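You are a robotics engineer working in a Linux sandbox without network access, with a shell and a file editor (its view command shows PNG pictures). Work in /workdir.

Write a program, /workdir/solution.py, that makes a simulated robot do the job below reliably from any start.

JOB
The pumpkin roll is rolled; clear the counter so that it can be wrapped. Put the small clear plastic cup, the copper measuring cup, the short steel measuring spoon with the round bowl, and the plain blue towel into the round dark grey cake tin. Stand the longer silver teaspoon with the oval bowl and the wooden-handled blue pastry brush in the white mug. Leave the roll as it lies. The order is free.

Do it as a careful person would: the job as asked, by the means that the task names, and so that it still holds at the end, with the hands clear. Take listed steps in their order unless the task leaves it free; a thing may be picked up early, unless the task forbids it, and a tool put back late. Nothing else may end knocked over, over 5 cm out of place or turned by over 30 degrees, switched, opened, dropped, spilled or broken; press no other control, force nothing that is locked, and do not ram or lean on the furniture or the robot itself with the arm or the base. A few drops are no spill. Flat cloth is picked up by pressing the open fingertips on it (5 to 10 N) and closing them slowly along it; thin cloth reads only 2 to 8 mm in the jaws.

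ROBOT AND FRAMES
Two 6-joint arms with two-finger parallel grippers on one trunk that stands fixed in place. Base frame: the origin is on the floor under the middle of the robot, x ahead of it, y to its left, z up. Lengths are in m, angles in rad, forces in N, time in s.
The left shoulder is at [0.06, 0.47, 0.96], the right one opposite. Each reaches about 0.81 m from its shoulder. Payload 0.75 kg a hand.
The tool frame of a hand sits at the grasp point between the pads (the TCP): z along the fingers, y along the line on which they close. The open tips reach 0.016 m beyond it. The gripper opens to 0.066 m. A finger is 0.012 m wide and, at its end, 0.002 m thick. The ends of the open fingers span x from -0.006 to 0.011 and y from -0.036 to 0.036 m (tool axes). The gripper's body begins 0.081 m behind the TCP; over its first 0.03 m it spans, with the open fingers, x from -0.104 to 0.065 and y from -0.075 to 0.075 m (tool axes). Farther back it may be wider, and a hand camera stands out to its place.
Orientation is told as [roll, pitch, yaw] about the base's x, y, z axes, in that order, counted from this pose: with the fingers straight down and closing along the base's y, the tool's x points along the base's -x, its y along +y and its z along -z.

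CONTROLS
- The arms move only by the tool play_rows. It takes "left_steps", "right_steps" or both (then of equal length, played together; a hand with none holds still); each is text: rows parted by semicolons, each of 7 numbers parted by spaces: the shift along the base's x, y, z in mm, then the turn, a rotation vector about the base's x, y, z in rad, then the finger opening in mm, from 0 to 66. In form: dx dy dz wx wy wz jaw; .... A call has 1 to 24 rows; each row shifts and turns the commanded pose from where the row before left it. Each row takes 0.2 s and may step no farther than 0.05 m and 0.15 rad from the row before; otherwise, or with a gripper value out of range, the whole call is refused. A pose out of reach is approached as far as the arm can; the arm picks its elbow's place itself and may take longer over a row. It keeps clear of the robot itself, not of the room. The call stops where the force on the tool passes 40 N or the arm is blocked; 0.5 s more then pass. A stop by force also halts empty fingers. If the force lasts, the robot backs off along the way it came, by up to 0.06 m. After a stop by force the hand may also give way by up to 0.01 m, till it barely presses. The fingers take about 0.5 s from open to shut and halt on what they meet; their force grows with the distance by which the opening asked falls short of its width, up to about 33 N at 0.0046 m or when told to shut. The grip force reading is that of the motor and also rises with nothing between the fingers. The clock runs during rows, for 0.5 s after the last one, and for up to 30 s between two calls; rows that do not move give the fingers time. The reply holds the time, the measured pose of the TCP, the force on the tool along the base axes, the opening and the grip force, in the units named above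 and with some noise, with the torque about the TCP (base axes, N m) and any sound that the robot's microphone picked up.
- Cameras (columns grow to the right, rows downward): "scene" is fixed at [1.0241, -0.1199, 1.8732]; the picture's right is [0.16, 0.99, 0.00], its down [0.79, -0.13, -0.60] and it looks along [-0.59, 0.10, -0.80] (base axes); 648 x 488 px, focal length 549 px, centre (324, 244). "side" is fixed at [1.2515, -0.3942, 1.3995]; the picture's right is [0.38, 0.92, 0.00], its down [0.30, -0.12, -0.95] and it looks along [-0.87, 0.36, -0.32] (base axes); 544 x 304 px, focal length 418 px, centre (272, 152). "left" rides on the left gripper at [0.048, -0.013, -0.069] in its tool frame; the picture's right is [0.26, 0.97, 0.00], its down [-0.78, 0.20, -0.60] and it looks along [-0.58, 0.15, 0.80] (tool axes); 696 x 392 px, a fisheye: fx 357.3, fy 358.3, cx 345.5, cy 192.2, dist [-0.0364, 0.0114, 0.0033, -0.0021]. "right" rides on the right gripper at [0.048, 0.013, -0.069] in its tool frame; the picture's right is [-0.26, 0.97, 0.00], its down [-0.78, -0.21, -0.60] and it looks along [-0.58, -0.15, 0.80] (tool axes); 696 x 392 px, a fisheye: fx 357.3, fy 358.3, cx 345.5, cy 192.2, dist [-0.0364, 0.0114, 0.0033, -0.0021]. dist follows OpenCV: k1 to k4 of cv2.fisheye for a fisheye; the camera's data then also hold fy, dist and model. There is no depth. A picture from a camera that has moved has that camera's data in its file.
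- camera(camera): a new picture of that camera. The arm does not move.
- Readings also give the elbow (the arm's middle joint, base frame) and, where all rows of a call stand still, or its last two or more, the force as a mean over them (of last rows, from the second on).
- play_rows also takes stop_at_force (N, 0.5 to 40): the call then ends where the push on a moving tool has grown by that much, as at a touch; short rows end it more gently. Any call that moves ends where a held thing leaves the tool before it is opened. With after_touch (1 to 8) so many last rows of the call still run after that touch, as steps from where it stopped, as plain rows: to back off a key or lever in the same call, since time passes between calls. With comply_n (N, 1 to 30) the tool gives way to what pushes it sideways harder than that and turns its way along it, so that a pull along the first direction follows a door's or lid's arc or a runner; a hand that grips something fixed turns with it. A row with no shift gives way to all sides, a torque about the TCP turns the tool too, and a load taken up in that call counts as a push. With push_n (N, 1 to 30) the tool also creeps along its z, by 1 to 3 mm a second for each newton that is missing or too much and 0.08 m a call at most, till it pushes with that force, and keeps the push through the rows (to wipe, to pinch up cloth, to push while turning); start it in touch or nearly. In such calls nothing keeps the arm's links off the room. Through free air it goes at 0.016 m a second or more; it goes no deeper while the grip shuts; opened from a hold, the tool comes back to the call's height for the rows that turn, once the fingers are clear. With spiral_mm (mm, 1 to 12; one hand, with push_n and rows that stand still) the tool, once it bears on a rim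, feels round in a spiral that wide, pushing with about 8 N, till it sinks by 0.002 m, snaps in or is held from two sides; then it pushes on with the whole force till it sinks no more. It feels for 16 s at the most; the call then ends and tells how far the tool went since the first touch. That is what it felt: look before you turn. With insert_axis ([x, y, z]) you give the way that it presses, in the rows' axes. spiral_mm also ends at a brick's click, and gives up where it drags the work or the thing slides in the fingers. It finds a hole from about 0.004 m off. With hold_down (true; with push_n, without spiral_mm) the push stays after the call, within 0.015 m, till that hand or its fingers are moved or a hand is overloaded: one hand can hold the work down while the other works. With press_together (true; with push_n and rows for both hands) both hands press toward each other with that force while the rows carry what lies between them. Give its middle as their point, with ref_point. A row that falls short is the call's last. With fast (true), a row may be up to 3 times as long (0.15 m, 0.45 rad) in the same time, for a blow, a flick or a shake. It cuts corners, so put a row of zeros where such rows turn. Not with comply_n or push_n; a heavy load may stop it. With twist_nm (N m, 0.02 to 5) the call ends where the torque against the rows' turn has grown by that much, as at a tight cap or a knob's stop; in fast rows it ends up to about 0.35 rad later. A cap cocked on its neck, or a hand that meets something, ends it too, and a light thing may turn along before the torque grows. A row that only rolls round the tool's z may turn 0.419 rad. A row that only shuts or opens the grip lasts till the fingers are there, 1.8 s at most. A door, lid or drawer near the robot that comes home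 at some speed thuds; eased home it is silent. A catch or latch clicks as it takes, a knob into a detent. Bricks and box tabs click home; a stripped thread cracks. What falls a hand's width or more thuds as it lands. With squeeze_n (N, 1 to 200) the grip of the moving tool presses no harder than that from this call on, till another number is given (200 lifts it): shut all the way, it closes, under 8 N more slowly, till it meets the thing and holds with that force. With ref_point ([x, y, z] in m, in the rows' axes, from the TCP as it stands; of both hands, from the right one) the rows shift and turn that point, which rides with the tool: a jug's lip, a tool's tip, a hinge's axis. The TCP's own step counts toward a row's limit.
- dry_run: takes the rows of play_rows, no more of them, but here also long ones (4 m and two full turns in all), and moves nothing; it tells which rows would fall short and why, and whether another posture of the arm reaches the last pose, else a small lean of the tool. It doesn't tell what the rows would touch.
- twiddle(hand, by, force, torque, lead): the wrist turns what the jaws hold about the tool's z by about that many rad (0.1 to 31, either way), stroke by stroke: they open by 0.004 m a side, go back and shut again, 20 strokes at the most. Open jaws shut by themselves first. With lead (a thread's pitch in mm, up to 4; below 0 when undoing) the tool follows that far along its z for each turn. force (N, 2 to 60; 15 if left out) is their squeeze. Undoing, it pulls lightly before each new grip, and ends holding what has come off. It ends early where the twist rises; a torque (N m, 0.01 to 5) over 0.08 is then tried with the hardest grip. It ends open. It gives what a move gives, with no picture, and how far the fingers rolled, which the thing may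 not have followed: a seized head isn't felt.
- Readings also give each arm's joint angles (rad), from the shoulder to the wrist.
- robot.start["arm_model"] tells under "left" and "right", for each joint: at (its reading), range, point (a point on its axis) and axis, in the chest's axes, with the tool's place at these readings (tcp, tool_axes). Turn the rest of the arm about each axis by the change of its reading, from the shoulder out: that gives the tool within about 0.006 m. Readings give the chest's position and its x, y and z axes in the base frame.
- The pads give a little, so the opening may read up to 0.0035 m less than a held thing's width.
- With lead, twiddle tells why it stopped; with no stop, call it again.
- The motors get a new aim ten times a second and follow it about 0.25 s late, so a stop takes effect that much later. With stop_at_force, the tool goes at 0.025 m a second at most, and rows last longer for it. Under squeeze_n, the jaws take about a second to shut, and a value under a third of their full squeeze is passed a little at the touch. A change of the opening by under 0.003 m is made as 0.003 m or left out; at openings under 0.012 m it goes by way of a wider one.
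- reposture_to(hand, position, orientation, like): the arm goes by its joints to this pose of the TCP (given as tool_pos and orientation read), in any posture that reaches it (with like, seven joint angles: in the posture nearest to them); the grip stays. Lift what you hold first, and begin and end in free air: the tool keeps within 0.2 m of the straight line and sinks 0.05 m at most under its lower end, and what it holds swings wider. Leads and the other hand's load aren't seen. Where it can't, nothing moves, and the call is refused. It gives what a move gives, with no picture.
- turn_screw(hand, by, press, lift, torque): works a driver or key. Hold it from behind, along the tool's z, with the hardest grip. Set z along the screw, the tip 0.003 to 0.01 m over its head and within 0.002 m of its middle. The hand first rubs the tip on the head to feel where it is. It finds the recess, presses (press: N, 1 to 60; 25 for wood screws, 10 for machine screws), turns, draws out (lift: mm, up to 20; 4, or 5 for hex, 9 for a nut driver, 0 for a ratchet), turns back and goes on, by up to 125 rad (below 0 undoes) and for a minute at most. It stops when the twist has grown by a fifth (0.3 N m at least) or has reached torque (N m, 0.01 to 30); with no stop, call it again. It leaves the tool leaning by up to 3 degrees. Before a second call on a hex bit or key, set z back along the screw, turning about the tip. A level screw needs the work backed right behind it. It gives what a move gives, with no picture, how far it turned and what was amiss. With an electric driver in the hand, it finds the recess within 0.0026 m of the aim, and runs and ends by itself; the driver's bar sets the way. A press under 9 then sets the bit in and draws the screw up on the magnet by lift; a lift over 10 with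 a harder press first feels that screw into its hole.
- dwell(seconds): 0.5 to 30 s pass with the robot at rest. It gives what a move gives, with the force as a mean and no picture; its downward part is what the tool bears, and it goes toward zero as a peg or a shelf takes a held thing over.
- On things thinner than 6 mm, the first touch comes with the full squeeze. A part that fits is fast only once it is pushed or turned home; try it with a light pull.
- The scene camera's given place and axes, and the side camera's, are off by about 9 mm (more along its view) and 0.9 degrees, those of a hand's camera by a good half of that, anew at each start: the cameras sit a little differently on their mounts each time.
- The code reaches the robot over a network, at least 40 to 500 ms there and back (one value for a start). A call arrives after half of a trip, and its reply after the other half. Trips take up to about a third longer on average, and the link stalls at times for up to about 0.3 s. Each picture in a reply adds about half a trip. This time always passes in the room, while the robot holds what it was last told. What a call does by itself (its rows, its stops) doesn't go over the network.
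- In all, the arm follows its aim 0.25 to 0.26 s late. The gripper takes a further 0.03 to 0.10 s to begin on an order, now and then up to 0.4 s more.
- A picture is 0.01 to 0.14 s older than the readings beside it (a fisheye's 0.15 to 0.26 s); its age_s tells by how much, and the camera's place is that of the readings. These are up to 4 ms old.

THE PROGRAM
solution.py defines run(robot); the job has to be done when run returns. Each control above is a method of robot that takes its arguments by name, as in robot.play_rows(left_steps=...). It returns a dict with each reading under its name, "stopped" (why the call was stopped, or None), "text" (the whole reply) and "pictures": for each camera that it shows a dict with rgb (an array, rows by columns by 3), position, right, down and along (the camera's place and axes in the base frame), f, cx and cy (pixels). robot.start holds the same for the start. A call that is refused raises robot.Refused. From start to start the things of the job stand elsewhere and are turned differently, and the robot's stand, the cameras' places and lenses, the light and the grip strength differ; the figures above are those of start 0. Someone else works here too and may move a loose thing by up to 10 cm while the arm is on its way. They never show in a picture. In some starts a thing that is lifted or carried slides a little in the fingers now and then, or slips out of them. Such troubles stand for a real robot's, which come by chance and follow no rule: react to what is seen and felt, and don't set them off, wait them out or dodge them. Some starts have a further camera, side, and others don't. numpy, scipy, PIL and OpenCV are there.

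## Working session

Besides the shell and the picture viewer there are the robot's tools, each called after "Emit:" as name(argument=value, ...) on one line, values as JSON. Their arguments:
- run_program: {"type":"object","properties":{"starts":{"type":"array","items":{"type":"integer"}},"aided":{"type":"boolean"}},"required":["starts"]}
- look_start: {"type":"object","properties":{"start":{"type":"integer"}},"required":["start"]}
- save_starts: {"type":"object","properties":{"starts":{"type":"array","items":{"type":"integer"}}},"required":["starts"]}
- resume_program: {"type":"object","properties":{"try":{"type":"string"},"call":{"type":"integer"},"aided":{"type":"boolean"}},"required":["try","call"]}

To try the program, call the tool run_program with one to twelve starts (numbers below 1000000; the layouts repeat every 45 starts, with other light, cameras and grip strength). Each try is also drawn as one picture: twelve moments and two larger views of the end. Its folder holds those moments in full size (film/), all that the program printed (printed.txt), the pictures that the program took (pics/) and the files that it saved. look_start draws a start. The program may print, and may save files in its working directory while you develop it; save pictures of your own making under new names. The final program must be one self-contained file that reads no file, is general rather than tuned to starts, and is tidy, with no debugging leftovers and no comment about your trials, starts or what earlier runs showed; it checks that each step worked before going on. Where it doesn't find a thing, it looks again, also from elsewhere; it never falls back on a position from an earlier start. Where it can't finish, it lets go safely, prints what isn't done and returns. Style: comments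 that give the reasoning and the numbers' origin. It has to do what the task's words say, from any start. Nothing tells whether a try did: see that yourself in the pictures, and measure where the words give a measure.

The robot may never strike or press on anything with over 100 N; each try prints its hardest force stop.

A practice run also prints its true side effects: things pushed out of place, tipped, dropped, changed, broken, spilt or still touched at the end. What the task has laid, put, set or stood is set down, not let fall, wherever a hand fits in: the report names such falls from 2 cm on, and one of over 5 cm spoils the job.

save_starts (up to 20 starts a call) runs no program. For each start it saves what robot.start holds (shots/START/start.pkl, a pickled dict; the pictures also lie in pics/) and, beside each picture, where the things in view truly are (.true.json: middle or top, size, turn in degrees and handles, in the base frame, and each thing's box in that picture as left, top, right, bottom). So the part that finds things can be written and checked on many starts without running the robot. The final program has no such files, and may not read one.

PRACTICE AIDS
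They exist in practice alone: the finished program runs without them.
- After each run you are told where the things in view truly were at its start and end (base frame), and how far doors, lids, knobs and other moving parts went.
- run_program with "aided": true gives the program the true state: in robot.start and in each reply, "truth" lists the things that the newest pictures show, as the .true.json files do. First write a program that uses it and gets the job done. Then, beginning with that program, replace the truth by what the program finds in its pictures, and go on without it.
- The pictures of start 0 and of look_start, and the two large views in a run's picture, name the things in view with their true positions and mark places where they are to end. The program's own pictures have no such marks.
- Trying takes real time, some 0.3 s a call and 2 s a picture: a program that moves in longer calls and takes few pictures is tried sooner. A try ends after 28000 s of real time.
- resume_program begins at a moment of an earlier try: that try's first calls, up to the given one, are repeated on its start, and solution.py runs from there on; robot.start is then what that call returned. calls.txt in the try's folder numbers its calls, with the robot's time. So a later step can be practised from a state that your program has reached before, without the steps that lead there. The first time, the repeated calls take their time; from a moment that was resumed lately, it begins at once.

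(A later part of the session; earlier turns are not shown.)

```bash
cd /workdir && cat src/e_arm* src/f_things*
```

```text
# ---------------------------------------------------------------- moving an arm

class Arm(Kinematics):
    """Moves the tool to true poses, making up for the lag of the soft joints."""

    # Measured between command and reading: each joint trails by its friction band.
    BAND = np.array([.003, .016, .007, .003, .004, .004])

    def __init__(self, robot, side):
        super().__init__(side)
        self.robot = robot
        self.palm = np.vstack(palm_parts(side))
        self.jaw = OPEN                 # the opening that is asked for
        self.held = None                # the thing in the fingers, in tool axes
        self.parked = False
        self.aim = None                 # the commanded pose, while it is known
        self.sense = np.zeros(6, int)   # the way each joint last turned
        self.trim = np.zeros((3, 6))    # by sense: what the lag model has lately missed
        self.read(robot.start)
        self.goal = self.q              # where the last move was meant to end
        self.lens = View(robot.start['pictures'][side], self)

    def read(self, reply):
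        self.reply = reply
        self.q = self.joints(reply)
        self.opening = reply[self.side + '_opening']

    def lag(self, q, sense):
        """By how much the command has to lead; the arm's weight sags shoulder and elbow."""
        elbow, wrist, tcp, _ = forward(q)
        levers = np.array([elbow, wrist, tcp])[:, :2] @ heading(q[0])[:2]
        sag = 0, levers @ (.026, .03, .014), .006, 0, 0, 0
        return self.BAND * sense + self.trim[sense, range(6)] - sag

    def sync(self):
        """Rows are steps from the commanded pose, which a stop leaves unknown: set it anew."""
        self.sense[:] = 0
        tcp, axes = self.nominal(self.q + self.lag(self.q, self.sense))
        try:
            self.read(self.robot.reposture_to(
                hand=self.side, position=tcp.tolist(), like=list(self.reply[self.side + '_joint angles']),
                orientation=Rotation.from_matrix(axes @ DOWN).as_euler('xyz').tolist()))
        except self.robot.Refused:      # the measured pose is the next best guess
            tcp, axes = self.nominal(self.q)
        self.aim, self.goal = (tcp, axes), self.q

    def play(self, rows, **options):
        """Play rows of (shift, turn, opening)."""
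        text = ['%.3f %.3f %.3f %.5f %.5f %.5f %.1f' % (*shift * 1000, *turn, jaw * 1000)
                for shift, turn, jaw in rows]
        for part in np.array_split(text, -(-len(text) // 24)):
            self.read(self.robot.play_rows(**{self.side + '_steps': ';'.join(part)}, **options))
            if self.reply['stopped']:
                self.aim = None
                raise Trouble('the %s arm stopped: %s' % (self.side, self.reply['stopped']))

    def follow(self, path, step=0.035, learn=True):
        """Go through joint waypoints at about `step` a row, easing in and out. Without `learn`
        the move may end in touch."""
        if self.aim is None:
            self.sync()
        path = densify(np.vstack([self.q, path]))
        tcp, axes = self.nominal(path)
        turns = np.c_[np.linalg.norm(rotvec(axes[1:] @ inverse(axes[:-1])), axis=1), np.diff(path, axis=0)]
        # 0.13 rad of the tool or of a joint count as 35 mm.
        effort = np.maximum(np.linalg.norm(np.diff(tcp, axis=0), axis=1), 0.27 * np.abs(turns).max(1))
        effort = np.r_[0, np.cumsum(effort + 1e-9)]
        speeds = np.r_[0.5, np.ones(int(effort[-1] / step)), 0.6, 0.2]
        rows, turned, run = [], path[0].copy(), np.zeros(6)
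        for mark in np.cumsum(speeds) / speeds.sum() * effort[-1]:
            q = np.array([np.interp(mark, effort, joint) for joint in path.T])
            moving = np.abs(q - turned) > 0.0016        # one count of the encoders
            sense = np.where(moving, np.sign(q - turned), self.sense).astype(int)
            run = np.where(sense == self.sense, run, 0) + moving * np.abs(q - turned)
            turned[moving], self.sense = q[moving], sense
            aim = self.nominal(q + self.lag(q, sense))
            shift, turn = aim[0] - self.aim[0], rotvec(aim[1] @ self.aim[1].T)
            parts = int(max(np.linalg.norm(shift) / 0.049, np.linalg.norm(turn) / 0.148)) + 1
            rows += [(shift / parts, turn / parts, self.jaw)] * parts
            self.aim = aim
        self.goal, self.parked = path[-1], False
        self.play(rows)
        if learn:
            # Joints that were well under way show their true lag.
            missed = np.clip(self.goal - self.q, -0.01, 0.01) * (run > 0.012)
            self.trim[self.sense, range(6)] += 0.6 * missed
            self.trim = np.clip(self.trim, -0.015, 0.015)

    def slide(self, tcp, axes=None, step=0.012, learn=True):
        """Go in a straight line; gives how far the tool ended from this place."""
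        here, turned = self.pose(self.q)
        turn = np.zeros(3) if axes is None else rotvec(axes @ turned.T)
        count = int(max(np.linalg.norm(tcp - here) / 0.01, np.linalg.norm(turn) / 0.05)) + 1
        shares = np.arange(1, count + 1)[:, None] / count
        path = self.solve(here + shares * (tcp - here), rot(shares * turn) @ turned)
        self.follow(np.clip(path, LOW - 0.05, HIGH + 0.05), step, learn)
        return self.pose(self.q)[0] - tcp

    def set_jaw(self, opening, **options):
        self.jaw = opening
        self.play([(np.zeros(3), np.zeros(3), opening)], **options)

    def holds(self):
        """Empty fingers shut to 0; the towel reads 2 mm or more."""
        return bool(self.held) and self.opening > 0.001 and 'left the tool' not in str(self.reply['stopped'])

    def picture(self, screens=()):
        self.read(self.robot.dwell(seconds=0.8))        # the exposure takes a moment to adapt
        return View(self.robot.camera(camera=self.side)['pictures'][self.side], self, screens)

    def tip(self):
        """Points on the fingers and on what they hold, in tool axes."""
        return np.vstack([finger_points(self.opening)] + ([self.held.cloud[:60]] if self.held else []))

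    def hulls(self):
        """Convex clusters of points that enclose the arm as it stands."""
        elbow, wrist, tcp, axes = self.chain(self.q)
        cube = box(*[(-.045, .045)] * 3, 0.09)
        hand = palm_parts(self.side) + np.split(finger_points(self.opening, (.016, -.043, -.072)), 2)
        return ([np.vstack([a + cube, b + cube]) for a, b in
                 ((SHOULDER[self.side], elbow), (elbow, wrist), (wrist, tcp - 0.14 * axes[:, 2]))]
                + [tcp + part @ axes.T for part in hand])

    def field(self, *postures):
        """Around the arm as it stands, and in these postures too."""
        elbow, wrist, tcp, axes = self.chain(np.array([self.q, *postures]))
        joints = [SHOULDER[self.side] + 0 * tcp, elbow, wrist, tcp - 0.14 * axes[..., 2]]
        links = np.linspace(joints[:-1], joints[1:], 16).reshape(-1, 1, 3) + box(*[(-.03, .03)] * 3, 0.03)
        hand = carried(np.vstack([self.palm, self.tip()]), tcp, axes)
        return Field(np.vstack([*links, *hand]), 0.01, 0.015)


def densify(path, step=0.04):
    """Joint waypoints no more than `step` apart."""
    pieces = [np.linspace(a, b, int(np.abs(b - a).max() / step) + 2)[1:]
              for a, b in zip(path, path[1:])]
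    return np.vstack([path[:1], *pieces])


# ---------------------------------------------------------------- the things of the job

LEVEL, FLIPPED = np.eye(3), about(0, np.pi)


def circle(z, radius, x=0.0, across=None, count=24):
    """A level circle, or an ellipse if `across` gives its half width."""
    return heading(np.arange(count) * 2 * np.pi / count) * (radius, across or radius, 0) + (x, 0, z)


def section(x, width, low, high):
    y = width / 2
    return np.array([(x, -y, low), (x, -y, high), (x, y, high), (x, y, low)])


def spread_out(points, count):
    """Some of the points, each the farthest from those before it, so that the first few already
    outline the shape."""
    chosen, distance = [], np.linalg.norm(points - points.mean(0), axis=1) + 1
    for _ in range(count):
        chosen.append(points[distance.argmax()])
        distance = np.minimum(distance, np.linalg.norm(points - chosen[-1], axis=1))
    return np.array(chosen)


class Field:
    """A table of the distance from a cloud of balls of this radius."""

    REACH = 0.07

    def __init__(self, cloud, cell, radius=0.0):
        self.cell, self.low = cell, cloud.min(0) - self.REACH - radius
        self.size = cloud.max(0) + self.REACH + radius - self.low
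        empty = np.ones((self.size / cell).astype(int) + 2, bool)
        empty[tuple(np.round((cloud - self.low) / cell).astype(int).T)] = False
        self.table = np.float32(distance_transform_edt(empty) * cell - radius)

    def distance(self, points):
        points = points - self.low
        inside = (points > 0) & (points < self.size)
        inside = inside[..., 0] & inside[..., 1] & inside[..., 2]
        distance = np.full(inside.shape, self.REACH)
        distance[inside] = map_coordinates(self.table, points[inside].T / self.cell, order=1)
        return distance


class Kind:
    """The shape of a thing in its own axes, which start under the middle of its bowl or head,
    with x along its handle. Each part is (colour, outline, outline, ...), lofted between these.
    Each grip is (x, z, width, round): where the fingers take it, by a round body or a flat handle."""

    def __init__(self, name, *parts, rests=(LEVEL,), grips=(), squeeze=200):
        self.name, self.grips, self.squeeze = name, np.array(grips), squeeze
        self.rests = rests      # the ways it may lie
        self.parts = [(colour, [np.vstack(pair) for pair in zip(outlines, outlines[1:])])
                      for colour, *outlines in parts]
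        surface = []
        for _, *outlines in parts:
            for a, b in zip(outlines, outlines[1:]):
                for outline in np.linspace(a, b, int(np.abs(b - a).max() / 0.002) + 2):
                    after = np.roll(outline, 1, 0)
                    steps = int(np.linalg.norm(after - outline, axis=1).max() / 0.002) + 1
                    surface += list(np.linspace(outline, after, steps, endpoint=False))
        self.cloud, self.field = spread_out(np.vstack(surface), 250), Field(np.vstack(surface), 0.002)
        self.middle = self.parts[0][1][0].mean(0)
        self.radius = np.linalg.norm(self.cloud - self.middle, axis=1).max()
        self.span = self.cloud[:, 0].min(), self.cloud[:, 0].max()
        self.handled = self.span[1] > 1.2 * self.cloud[:, 1].max()
        self.colours = {colour: [hull for same, hulls in self.parts if same == colour for hull in hulls]
                        for colour, _ in self.parts if colour}


def cup_rests(slope):
    """Upside down, upright, or on its side, rolled at most until its tab meets the counter."""
    return [FLIPPED, LEVEL, *about(1, slope - np.pi / 2) @ about(2, np.linspace(-2.03, 2.03, 7))]


# All sizes were measured in calibrated pictures.
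TIN_FLOOR, TIN_RIM, TIN_INSIDE = TOP + 0.004, TOP + 0.075, 0.095
MUG_FLOOR, MUG_RIM, MUG_INSIDE = TOP + 0.010, TOP + 0.095, 0.035
TIN = Kind('cake tin', ('dark', circle(0, .098), circle(.075, .103)),
           (None, circle(.004, TIN_INSIDE), circle(.075, .098)))
MUG = Kind('mug', ('pale', circle(0, .038), circle(.095, .039)),
           ('white', circle(.094, .039), circle(.095, .039)),
           (None, circle(.01, MUG_INSIDE), circle(.095, MUG_INSIDE)),
           ('pale', *(section(0, .013, .023, .031) @ about(1, -turn) * (1.2, 1, 1) + (.039, 0, .053)
                      for turn in np.linspace(0, np.pi, 6))))
CLEAR_CUP = Kind('clear cup', ('grey', circle(0, .017), circle(.033, .023)),
                 ('grey', section(.023, .014, .032, .033), section(.038, .014, .032, .033)),
                 rests=cup_rests(0.18), grips=[(0, .0165, .044, True)], squeeze=8)
COPPER_CUP = Kind('copper cup', ('copper', circle(0, .019), circle(.03, .028)),
                  ('copper', section(.028, .016, .029, .03), section(.046, .016, .029, .03)),
                  rests=cup_rests(0.29), grips=[(0, .015, .054, True)], squeeze=12)
MEASURING_SPOON = Kind('measuring spoon', ('steel', circle(0, .012), circle(.014, .018)),
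                       ('steel', section(.018, .009, .011, .013), section(.066, .011, .009, .012)),
                       rests=(LEVEL, FLIPPED),
                       grips=[(0, .012, .036, True)] * 3 + [(x, .011, .009, False) for x in (.033, .04, .05)])
TEASPOON = Kind('teaspoon', ('steel', circle(.002, .014, 0, .009), circle(.009, .023, 0, .0145)),
                ('steel', section(.023, .005, .009, .011), section(.05, .006, .009, .011),
                 section(.117, .01, .001, .003)),
                rests=(LEVEL, FLIPPED), grips=[(x, .008, .007, False) for x in (.04, .08, .09, .1)])
BRUSH = Kind('pastry brush',
             ('blue', section(-.027, .036, 0, .011), section(.027, .036, 0, .011)),
             ('wood', section(.027, .025, .001, .009), section(.08, .017, .001, .009),
              section(.179, .017, .001, .009)),
             grips=[(x, .005, .024 if x < .06 else .018, False) for x in (.045, .055, .095, .115, .135)])
# The towel as it hangs from the fingers, in tool axes.
TOWEL = Kind('towel', ('blue', circle(.016, .06, 0, .01), circle(.11, .08, 0, .04)))


def standing(kind, end, foot, top, spin):
    """Position and axes of a utensil whose head (end = 1) or handle (end = -1) stands at `foot`
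    and which leans from there through `top`."""
    x, y, z = np.moveaxis(top - foot, -1, 0)
    azimuth, lean = np.arctan2(y, x), np.arctan2(np.hypot(x, y), z)
    axes = about(2, azimuth) @ about(1, lean) @ about(2, spin - azimuth) @ about(1, -end * np.pi / 2)
    return foot - axes @ (kind.span[end < 0], 0, 0.005), axes


class Thing:
    """A thing of known shape at a pose."""

    level = None        # the height of what it lies on

    def __init__(self, kind, position, axes):
        self.kind, self.position, self.axes = kind, position, axes

    @classmethod
    def lying(cls, kind, spot, yaw, rest=0, level=TOP):
        """With the middle of its first part over `spot`."""
        axes = about(2, yaw) @ kind.rests[rest]
        middle = axes @ kind.middle
        thing = cls(kind, np.r_[spot[:2] - middle[:2], level - (kind.cloud @ axes[2]).min()], axes)
        thing.yaw, thing.rest, thing.level = yaw, rest, level
        return thing

    @classmethod
    def leaning(cls, kind, end, mug, azimuth, foot, spin):
        """Against the mug's rim at `azimuth`, its lower end `foot` from the middle toward there."""
        axis, side = mug.middle * (1, 1, 0), heading(azimuth)
        thing = cls(kind, *standing(kind, end, axis + foot * side + MUG_FLOOR * UP,
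                                    axis + (MUG_INSIDE - 0.004) * side + MUG_RIM * UP, azimuth + spin))
        thing.azimuth, thing.foot = azimuth, foot
        return thing

    def shifted(self, shift):
        thing = copy.copy(self)
        thing.position = self.position + shift
        return thing

    def carried(self, tcp, axes):
        """For a thing given in tool axes: where it is with the tool at this pose."""
        return Thing(self.kind, tcp + axes @ self.position, axes @ self.axes)

    def seen_from(self, tcp, axes):
        return Thing(self.kind, (self.position - tcp) @ axes, axes.T @ self.axes)

    def world(self, points):
        return self.position + points @ self.axes.T

    def distance(self, points):
        return self.kind.field.distance((points - self.position) @ self.axes)

    @property
    def middle(self):
        return self.world(self.kind.middle)

    @property
    def cloud(self):
        return self.world(self.kind.cloud)

    @property
    def hulls(self):
        return [self.world(hull) for _, hulls in self.kind.parts for hull in hulls]
```

```bash
cd /workdir && cat src/g_see* src/h_route*
```

```text
# ---------------------------------------------------------------- finding things

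def ramp(value, zero, one):
    return np.clip((value - zero) / (one - zero), 0, 1)


def colours(view):
    """For each colour a picture of how well each pixel has it, from 0 to 1.

    Warmth (log of red over blue) and light (log of brightness) are taken relative to the counter
    nearby, which cancels exposure, colour cast and glare.
    """
    rgb = blur(view.rgb.astype(np.float32), 0.7) + 4
    both = np.dstack([np.log(rgb[..., 0] / rgb[..., 2]), np.log(rgb.mean(-1))])
    small = cv2.resize(both, None, fx=.25, fy=.25)
    # Most of what is bright and beige below the camera is counter; glare only makes it paler.
    below = view.rays(4 * np.dstack(np.indices(small.shape[:2])[::-1])) @ view.axes[2] < -0.4
    beige = below & (view.clear[::4, ::4] > 0) & (np.abs(small[..., 0] - 0.65) < 0.45)
    beige = np.vstack([small[beige], (0.43, 5.0)])
    counter = np.float32(np.percentile(beige[beige[:, 1] > np.percentile(beige[:, 1], 90) - 0.4], 60, 0))
    small, local = small - counter, np.zeros_like(small)
    for _ in range(3):
        alike = (np.abs(small - local) < (0.07, 0.3)).all(-1).astype(np.float32)
        local = blur(small * alike[..., None], 4) / (blur(alike, 4)[..., None] + 0.03)
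    warmth, light = cv2.split(both - counter - cv2.resize(local, rgb.shape[1::-1]))
    # Measured warmth and light: clear cup -0.22, 0; mug -0.24, -0.15; steel -0.22, -0.3;
    # tin -0.29, -0.8; brush under -0.55; towel -1, -0.3; wood 0.27, -0.1; copper 0.5, -0.35;
    # floor 0.35, -1; the robot's grey trunk -0.5 to -0.3.
    blue = ramp(warmth, -0.42, -0.6)
    pale = ramp(warmth, -0.04, -0.2) * (1 - blue)
    not_red = ramp(rgb[..., 1] ** 2 / rgb[..., 0] / rgb[..., 2], 0.6, 0.8)
    return {'warmth': warmth, 'light': light, 'blue': blue, 'pale': pale,
            'cloth': ramp(warmth, -0.55, -0.75),
            'grey': pale * ramp(light, -0.45, -0.2),
            'white': pale * ramp(light, -0.9, -0.5),
            'steel': pale * ramp(blur(light, 2), -0.85, -0.55),
            'dark': ramp(warmth, 0, -0.12) * (1 - blue) * ramp(light, 0, -0.35),
            'wood': ramp(warmth, 0.07, 0.22) * ramp(light, -0.6, -0.35),
            'copper': ramp(warmth, 0.15, 0.42) * ramp(light, -1.1, -0.75) * not_red,
            'floor': ramp(light, -0.3, -0.6) * not_red,
            'bare': ramp(np.abs(warmth), 0.16, 0.08) * ramp(blur(light, 2), -0.8, -0.5)}


class Patch:
    """A view redrawn as a plain camera would see it that looks straight at `centre`.

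    Each colour is less its mean within `soft`, so that its sum over a silhouette is the contrast
    along the silhouette's edge.
    """

    def __init__(self, view, centre, half, cell, soft, kind, others):
        self.eye, self.soft = view.position, soft / cell
        distance, along = np.linalg.norm(centre - self.eye), unit(centre - self.eye)
        right = unit(np.cross(view.axes[:, 1], along))
        self.axes = np.array([right, np.cross(along, right), along]).T
        self.focal, self.middle = distance / cell, int(half / cell)
        steps = np.arange(-self.middle, self.middle + 1) * cell
        pixels = view.project(centre + steps[:, None] * right + steps[:, None, None] * self.axes[:, 1])
        pixels = pixels.astype(np.float32)
        self.clear = sample(view.clear, pixels)
        for hull in (hull for thing in others for hull in thing.hulls):
            if ((hull - self.eye) @ along).min() > 0.01:
                fill_hull(self.clear, self.project(hull), 0)
        self.clear = cv2.erode(self.clear, np.ones((3, 3))).astype(np.float32)
        self.contrast = {}
        for colour in kind.colours:
            image = sample(view.colours[colour], pixels)
            self.contrast[colour] = (image - masked_blur(image, self.clear, self.soft)) * self.clear
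        # A pixel that covers 1.5 mm of the thing counts half as much as a fine one.
        self.weight = 1 / (1 + (distance / view.focal[0] / 0.0015) ** 2)

    def project(self, points):
        p = (points - self.eye) @ self.axes
        return p[..., :2] / p[..., 2:] * self.focal + self.middle

    def match(self, thing, shifts):
        """The contrast along the thing's edge for each shift, and what it would be at best in
        the part that can be seen and in all of it."""
        moves = self.project(thing.middle + shifts) - self.project(thing.middle)
        pad, found, best = int(np.abs(moves).max()) + 2, 0, np.zeros(2)
        for colour, hulls in thing.kind.colours.items():
            outlines = [self.project(thing.world(hull)) for hull in hulls]
            corners = np.clip(np.vstack(outlines), pad, 2 * self.middle - pad - 1).astype(int)
            (left, top), (right, bottom) = corners.min(0), corners.max(0) + 2
            shape = np.zeros((bottom - top, right - left), np.float32)
            for outline in outlines:
                fill_hull(shape, outline - (left, top))
            sums = cv2.matchTemplate(self.contrast[colour][top - pad:bottom + pad, left - pad:right + pad],
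                                     shape, cv2.TM_CCORR)
            found += sample(sums, (moves + pad).astype(np.float32)[None])[0]
            edge = shape * (1 - cv2.GaussianBlur(shape, (0, 0), self.soft, borderType=cv2.BORDER_CONSTANT))
            best += (edge * self.clear[top:bottom, left:right]).sum(), edge.sum()
        return self.weight * found, self.weight * best


def fit(poses, shifts, views, others, cell):
    """Of these poses of a thing, each with each shift, the one that the views bear out best.

    Its `score` is 1 for a perfect edge; `seen` is how many whole, sharp views' worth tell of it.
    """
    kind, corners = poses[0].kind, np.vstack([pose.world(pose.kind.cloud[:12]) for pose in poses])
    centre = (corners.min(0) + corners.max(0)) / 2
    half = 1.2 * np.linalg.norm(corners - centre, axis=1).max() + np.abs(shifts).max() + 0.015
    patches = [Patch(view, centre, half, cell, 0.004, kind, others) for view in views]
    best, most = None, -np.inf
    for pose in poses:
        found, (visible, whole) = (sum(terms) for terms in zip(*(p.match(pose, shifts) for p in patches)))
        whole /= sum(patch.weight for patch in patches)
        # A stretch of edge speaks for the pose if it has more than a fifth of the full contrast.
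        if found.max() - 0.2 * visible > most:
            best, most = pose.shifted(shifts[found.argmax()]), found.max() - 0.2 * visible
            best.score, best.seen = found.max() / (visible + 0.15 * whole), visible / whole
    return best


def plane(first, second, reach, step):
    """Shifts along two directions."""
    steps = np.arange(-reach, reach + step / 2, step)
    return np.stack(combinations(steps, steps), -1) @ np.array([first, second])


def showing(views, spot, count=4):
    """The views that show this spot best. Under 20 degrees of elevation they are of no use: the
    room is then behind a thing, and its walls mirror the counter."""
    around = spot + plane(*np.eye(3)[:2], 0.02, 0.01)
    worth = [visibility(view, view.clear, around).mean() * ramp(unit(view.position - spot)[2], 0.35, 1)
             / (1 + (np.linalg.norm(view.position - spot) / view.focal[0] / 0.0015) ** 2)
             for view in views]
    return [views[i] for i in np.argsort(worth)[::-1][:count] if worth[i] > 0.02]


def refit(thing, views, others):
    """A lying thing's pose from a guess that is good to a few millimetres; None if out of sight."""
    views = showing(views, thing.cloud.mean(0))
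    if not views:
        return None
    turns = np.arange(-5, 6) * 0.002 / thing.kind.radius * thing.kind.handled
    poses = [Thing.lying(thing.kind, thing.middle, thing.yaw + turn, thing.rest, thing.level)
             for turn in np.unique(turns)]
    return fit(poses, plane(*np.eye(3)[:2], 0.006, 0.0005), views, others, 0.001)


def against_tin(view, tin):
    """What shows through the tin's mouth. Against its dark, smooth floor grey is whatever is
    lighter, copper whatever is warmer, and steel whatever glints more than the picture's grain."""
    shades, view = view.colours, copy.copy(view)
    view.clear = view.clear & view.cover([tin.world(circle(TIN_RIM - TOP, TIN_INSIDE))])
    if view.clear.any():
        light, copper = shades['light'], ramp(shades['warmth'], -0.1, 0.2)
        lighter = ramp(light - np.percentile(light[view.clear > 0], 70), 0, 0.35)
        glints = cv2.morphologyEx(blur(np.abs(light - blur(light, 1.2)), 1), cv2.MORPH_CLOSE, np.ones((9, 9)))
        steel = ramp(glints - np.percentile(glints[view.clear > 0], 30), 0.01, 0.05)
        view.colours = dict(shades, grey=lighter * shades['pale'], copper=copper, steel=steel * (1 - copper))
    return view


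def changes(before, after, mug):
    """The later of two views from one place, with every colour standing for what has changed.
    Polished steel has no colour of its own in the air or in the mug, but it does show this way."""
    ratio = np.log(blur(np.float32(after.rgb), 0.8) + 15) - np.log(blur(np.float32(before.rgb), 0.8) + 15)
    # Exposure and shadows change broadly, and the median over 80 pixels takes that out.
    broad = cv2.medianBlur(np.uint8(np.clip(ratio[::4, ::4] * 100 + 128, 0, 255)), 21)
    ratio -= cv2.resize(np.float32(broad) / 100 - 1.28, ratio.shape[1::-1])
    view = copy.copy(after)
    view.colours = dict.fromkeys(after.colours, ramp(np.abs(ratio).max(-1), 0.05, 0.25))
    wall = after.cover(mug.hulls[:1]) & (1 - after.cover(mug.hulls[1:2]))
    view.clear = before.clear & after.clear & (1 - wall)
    return view


def fit_held(held, tcp, axes, views):
    """Where a utensil in the fingers truly is: it can only have slid and turned between the pads.
    It may also have been taken far off the meant place, if it was moved at the last moment."""
    poses = [held.carried(tcp, axes @ about(1, turn)) for turn in sorted(np.arange(-0.6, 0.61, 0.015), key=abs)]
    near = fit(poses, plane(axes[:, 0], axes[:, 2], 0.015, 0.001), views, (), 0.001)
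    far = fit(poses[:9], plane(poses[0].axes[:, 0], poses[0].axes[:, 2] / 10, 0.09, 0.003), views, (), 0.002)
    return far if far.score > near.score + 0.1 else near


def fit_standing(kind, end, mug, views):
    """The pose of a utensil that stands on this end in the mug and leans on its rim."""
    best = None
    for azimuth, foot, spin in (np.arange(0, 2 * np.pi, 0.2), (-.03, -.015, 0), (0, np.pi / 2)), (None,) * 3:
        if best:
            azimuth = best.azimuth + np.arange(-0.15, 0.16, 0.05)
            foot, spin = best.foot + np.array([-0.006, 0, 0.006]), np.arange(8) * np.pi / 4
        poses = [Thing.leaning(kind, end, mug, *choice) for choice in zip(*combinations(azimuth, foot, spin))]
        best = fit(poses, plane(*np.eye(3)[:2], 0.008, 0.001), views, (), 0.001)
    return best


def colour_map(colour, views, others, grid, height):
    """How well the views agree on this colour at this height, and their weight, as maps."""
    total = weights = 0
    for view in views:
        clear = view.clear & (1 - view.cover(hull for thing in others for hull in thing.hulls))
        pixels = grid.pixels(view, height)
        weight = sample(clear, pixels) / (1 + (grid.footprint(view, height) / 0.0015) ** 2)
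        total, weights = total + weight * sample(view.colours[colour], pixels), weights + weight
    return (total / (weights + 1e-3)).astype(np.float32), weights


def search(kind, views, others, level=TOP, near=None, radius=0.14, most=8):
    """The likeliest places of a thing where the arms can reach, and within `radius` of `near`."""
    grid = Grid(*(WORK_AREA if near is None else (near - 0.14, near + 0.14)), 0.002)
    colour, (head, *_) = kind.parts[0]
    size = np.ptp(head, axis=0)
    image, weights = colour_map(colour, views, others, grid, level + max(size[2] / 2, size[2] - 0.015))
    # Blobs as large as the thing's bowl or head.
    sigma, mask = size[:2].mean() / 3 / grid.cell, (weights > 0.05).astype(np.float32)
    blobs = (blur(image * mask, sigma) - masked_blur(image, mask, 2 * sigma) * blur(mask, sigma))
    blobs *= blur((weights / (weights + 0.2)).astype(np.float32), sigma)
    blobs *= np.min([apart(grid.points(), shoulder) for shoulder in SHOULDER.values()], 0) < 0.85
    if near is not None:
        blobs *= apart(grid.points(), near) < radius
    peaks = np.argwhere((blobs == cv2.dilate(blobs, np.ones((11, 11)))) & (blobs > 0.02))
    yaws = np.arange(0, 2 * np.pi if kind.handled else 0.01, min(0.014 / kind.radius, 0.3))
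    found = []
    for spot in grid.at(peaks[np.argsort(-blobs[tuple(peaks.T)])[:most]]):
        poses = [Thing.lying(kind, spot, yaw, rest, level)
                 for rest in range(len(kind.rests)) for yaw in yaws]
        shown = showing(views, poses[0].middle)
        if shown:
            rough = fit(poses, plane(*np.eye(3)[:2], 0.004 + size[0] / 4, 0.002), shown, others, 0.002)
            found.append(refit(rough, views, others) or rough)
    return sorted(found, key=lambda thing: -thing.score)


def find_towel(views, others, height=TOP):
    """Points on the largest blue patch at this height, one for each 4 square millimetres; None if
    it is too small. Even crumpled the towel covers twice the 20 cm2 of the brush's head."""
    grid = Grid(*WORK_AREA, 0.002)
    image, weights = colour_map('cloth', views, others, grid, height + 0.004)
    blue = cv2.morphologyEx(np.uint8((image > 0.45) & (weights > 0.03)), cv2.MORPH_OPEN, np.ones((5, 5)))
    _, labels = cv2.connectedComponents(blue)
    sizes = np.bincount(labels.ravel(), blue.ravel()) * grid.cell ** 2
    return grid.at(np.argwhere(labels == sizes.argmax()), height) if sizes.max() > 0.004 else None


def towel_lies(towel, views, others):
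    """Whether what the views show of these points is still blue; a shift of 25 mm bares a seventh."""
    grid = Grid(towel.min(0) - 0.01, towel.max(0) + 0.01, 0.002)
    image, weights = colour_map('cloth', views, others, grid, TOP + 0.004)
    cells = tuple(np.round(grid.index(towel)).astype(int).T)
    return (image[cells] < 0.4)[weights[cells] > 0.03].sum() <= (weights[cells] > 0.03).sum() / 7


COUNTER = Grid((0.2, -0.9), (1.0, 1.0), 0.008)


def bare_counter(views):
    return colour_map('bare', views, (), COUNTER, TOP)[0] > 0.6


def find_slab(views):
    """The map of the counter's extent. Colour does not tell it from a floor that shines, but only
    at its height do the speckles of different views coincide."""
    grid = Grid(*WORK_AREA)
    bands, masks = (np.array(maps) for maps in zip(*(speckles(view, grid) for view in views)))
    power = (bands ** 2).sum(0)
    agreement = blur(bands.sum(0) ** 2 - power, 8) / (blur((masks.sum(0) - 1) * power, 8) + 1)
    # It is about 0.5 on the counter and 0 elsewhere. Closing fills in what lies under things.
    slab = np.uint8(sample(agreement, np.float32(grid.index(COUNTER.points())[..., ::-1])) > 0.2)
    slab = cv2.morphologyEx(slab, cv2.MORPH_OPEN, np.ones((3, 3)))
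    slab = cv2.morphologyEx(slab, cv2.MORPH_CLOSE, cv2.getStructuringElement(cv2.MORPH_ELLIPSE, (13, 13)))
    return cv2.erode(slab, np.ones((3, 3))) > 0        # the blur has widened it by a cell


def clutter(views, slab, known):
    """A field around whatever stands on the counter besides these clouds: all space above it
    through which no camera sees bare counter or, beyond its edge, the dark floor."""
    # The edge is taken to run straight on where too little of it has been seen.
    seen = np.flatnonzero(slab.sum(0) > 15)
    edge = COUNTER.at(np.c_[slab.argmax(0)[seen], seen])

    def beyond(points):
        return points[..., 0] < np.interp(points[..., 1], edge[:, 1], edge[:, 0])

    backdrops = []
    for view in views:
        rays = view.rays(np.dstack(np.indices(view.clear.shape)[::-1])) @ view.axes.T
        floor = beyond(view.position + rays * (TOP - view.position[2]) / np.minimum(rays[..., 2:], -0.01))
        backdrops.append(view.clear & (blur(view.colours['bare'] + floor * view.colours['floor'], 2) > 0.7))
    vacant = np.zeros(COUNTER.shape, np.uint8)
    for cloud in known:
        fill_hull(vacant, COUNTER.index(cloud)[:, ::-1])
    vacant = (cv2.dilate(vacant, np.ones((5, 5))) > 0) | (COUNTER.points()[..., 0] < 0.3)
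    heights = np.zeros(COUNTER.shape)
    for height in np.arange(0.01, 0.4, 0.01):
        points = COUNTER.points(TOP + height)
        # A polished base mirrors the counter and passes for bare, so only from 50 mm on must
        # there be something below.
        taken = ~vacant if height < 0.055 else (heights > height - 0.015) & ~(beyond(points) & (height > 0.085))
        for view, backdrop in zip(views, backdrops):
            taken &= visibility(view, backdrop, points) == 0
        # What is under 24 mm across is a groove or a speck, and what is over twice as high as
        # wide is a blind spot of the cameras.
        across = 1 + 2 * max(1, int(height / 4 / COUNTER.cell))
        heights[cv2.morphologyEx(np.uint8(taken), cv2.MORPH_OPEN, np.ones((across, across))) > 0] = height
    return Field(np.vstack([COUNTER.at(np.argwhere(heights >= height), TOP + height)
                            for height in np.unique(heights)[1:]]), COUNTER.cell, 0.008)

# ---------------------------------------------------------------- keeping clear

class Room:
    """What the hand has to keep clear of: the counter, `firm` shapes, and `loose` ones that a
    thing in the hand may nudge aside."""

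    FAR = 0.035

    def __init__(self, firm=(), loose=(), floor=TOP):
        self.firm, self.loose, self.floor = list(firm), list(loose), floor

    def distance(self, points, radius=0.0):
        """Of balls from the nearest shape, up to FAR; the counter is not counted."""
        distance = np.full(points.shape[:-1], self.FAR)
        for shape in self.firm + self.loose:
            distance = np.minimum(distance, shape.distance(points) - radius)
        return distance

    def least(self, points):
        """The least distance for each entry of the first axis."""
        return self.distance(points).min(tuple(range(1, points.ndim - 1)))

    def gap(self, points, radius=0.0):
        """The least distance of each set of balls from the things and the counter."""
        return np.minimum(self.distance(points, radius), points[..., 2] - radius - self.floor).min(-1)

    def body_gap(self, arm, q):
        """The same for the forearm (35 mm thick about its axis) and the hand but its fingers."""
        elbow, wrist, tcp, axes = arm.chain(q)
        forearm = np.linspace(elbow, wrist, 8, axis=-2)
        return np.minimum(self.gap(forearm, 0.035), self.gap(carried(arm.palm, tcp, axes)))

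    def whole_gap(self, arm, q):
        return np.minimum(self.body_gap(arm, q), self.gap(carried(arm.tip(), *arm.pose(q))))


def carried(points, tcp, axes):
    """Points given in tool axes, for each of the tool's poses."""
    return tcp[..., None, :] + points @ inverse(axes)


def route(arm, goal, room, urgent=False):
    """Joint waypoints to `goal` that keep 30 mm clear, or as much as the two ends allow. If they
    can, they also pass higher than the mug, for it may be moved while the arm is on its way.
    An `urgent` move takes the best way even if it is tight."""
    def faults(vias):
        """By how much this way comes too near, and a cost for keeping less than is wished."""
        path = densify(np.vstack([arm.q, vias, goal]), 0.03)
        tcp, axes = arm.pose(path)
        gone = np.r_[0, np.cumsum(np.linalg.norm(np.diff(tcp, axis=0), axis=1))]

        def lack(values, slope, enough):
            needed = np.minimum(values[0] + slope * gone, values[-1] + slope * (gone[-1] - gone))
            return np.maximum(np.minimum(needed - 0.004, enough) - values, 0).max()

        gap, height = room.whole_gap(arm, path), carried(arm.tip(), tcp, axes)[..., 2].min(1)
        return lack(gap, 0.06, 0.014), lack(gap, 0.2, 0.03) + 0.2 * lack(height, 0.5, MUG_RIM + 0.01)

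    low, high = np.minimum(LOW, arm.q), np.maximum(HIGH, arm.q)
    best, least = None, (np.inf, np.inf)
    # First up and over: a turn of the shoulder lifts the hand about 0.6 m a rad.
    for lifts in sorted(zip(*combinations(*[(0, .07, .14, .22, .32, .45)] * 2)), key=sum):
        first, last = np.array([arm.q, goal]) - np.outer(lifts, np.eye(6)[1])
        vias = np.clip([first, (first + last) / 2, last], low, high)
        too_near, cost = faults(vias)
        if (found := (too_near, cost + 0.005 * sum(lifts))) < least:
            best, least = vias, found
        if cost == 0:
            break
    # Then, if need be, random detours.
    for count in range(400):
        if least[0] == 0:
            break
        change = RANDOM.normal(0, (0.05, 0.12, 0.25)[count % 3], (3, 6)) * (RANDOM.random((3, 1)) < 0.6)
        vias = np.clip(best + change, low, high)
        if (found := faults(vias)) < least:
            best, least = vias, found
    if least[0] > 0.001 and not urgent:
        raise NoWay('no free way for the %s arm' % arm.side)
    return np.vstack([best, goal])


def visibility(view, clear, points):
    pixels = np.round(view.project(points)).astype(int)
    return clear[np.clip(pixels[..., 1], 0, len(clear) - 1),
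                 np.clip(pixels[..., 0], 0, clear.shape[1] - 1)]


def best_view(arm, spots, earlier, room, distance, roll=None):
    """Joint angles from which the hand's camera adds the most to the `earlier` views of `spots`.
    `roll` asks for a wrist angle."""
    random, count = np.random.default_rng(len(earlier)), 5000
    lens = arm.lens
    lens.opening = arm.opening
    lens.place()
    lens_tcp, lens_axes = arm.pose(lens.q)
    # The picture is free of the fingers from its top edge down to about row 120.
    eye, ray = lens.mount[0], lens.mount[1] @ lens.rays(np.array([lens.centre[0], 95]))
    target = spots[random.integers(len(spots), size=count)]
    outward = np.arctan2(*(target - SHOULDER[arm.side]).T[1::-1])
    axes = tool_axes(outward + random.uniform(-1.6, 1.6, count), random.uniform(-.3, 1.1, count),
                     random.uniform(-np.pi, np.pi, count))
    tcp = target - apply(axes, eye + ray * distance * random.uniform(1, 1.5, (count, 1)))
    q = arm.solve(tcp, axes)
    usable = (slack(q) > 0.05) & (q[:, 2] > CRANK + 0.55) & ((axes @ ray)[:, 2] < -0.55)
    if roll is not None:
        usable &= np.abs(q[:, 5] - roll) < 0.6
    tcp, axes, q = (a[usable][:400] for a in (tcp, axes, q))
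    sight = spots - (tcp + axes @ eye)[:, None]
    length, sight = np.linalg.norm(sight, axis=-1), unit(sight)
    worth = (visibility(lens, lens.unblocked(), lens_tcp + (spots - tcp[:, None]) @ axes @ lens_axes.T)
             * np.maximum(-sight[..., 2], 0) * np.minimum(1, distance / length))
    for view in earlier:
        # A second look is worth little from the same side and more from another.
        before = unit(spots - view.position)
        near = np.linalg.norm(spots - view.position, axis=-1) < 1.7 * distance
        apart = 1 - np.exp(-((sight - before) ** 2).sum(-1) / 0.2)
        worth *= np.where(near & (visibility(view, view.unblocked(), spots) > 0),
                          0.25 + 0.45 * apart, 1)
    worth /= 1 + 0.05 * np.abs(q - arm.q).max(1, keepdims=True)
    order = np.argsort(-worth.mean(1))
    order = order[room.whole_gap(arm, q[order]) > 0.03][:3000 // len(spots)]
    # Nothing may stand in the line of sight.
    lines = spots[:, None] + sight[order][:, :, None] * np.arange(0.025, distance, 0.01)[:, None]
    worth = (worth[order] * ramp(room.distance(lines).min(-1), 0.003, 0.012)).mean(1)
    if not worth.any():
        raise NoWay('no place to look from')
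    return q[order[worth.argmax()]]
```

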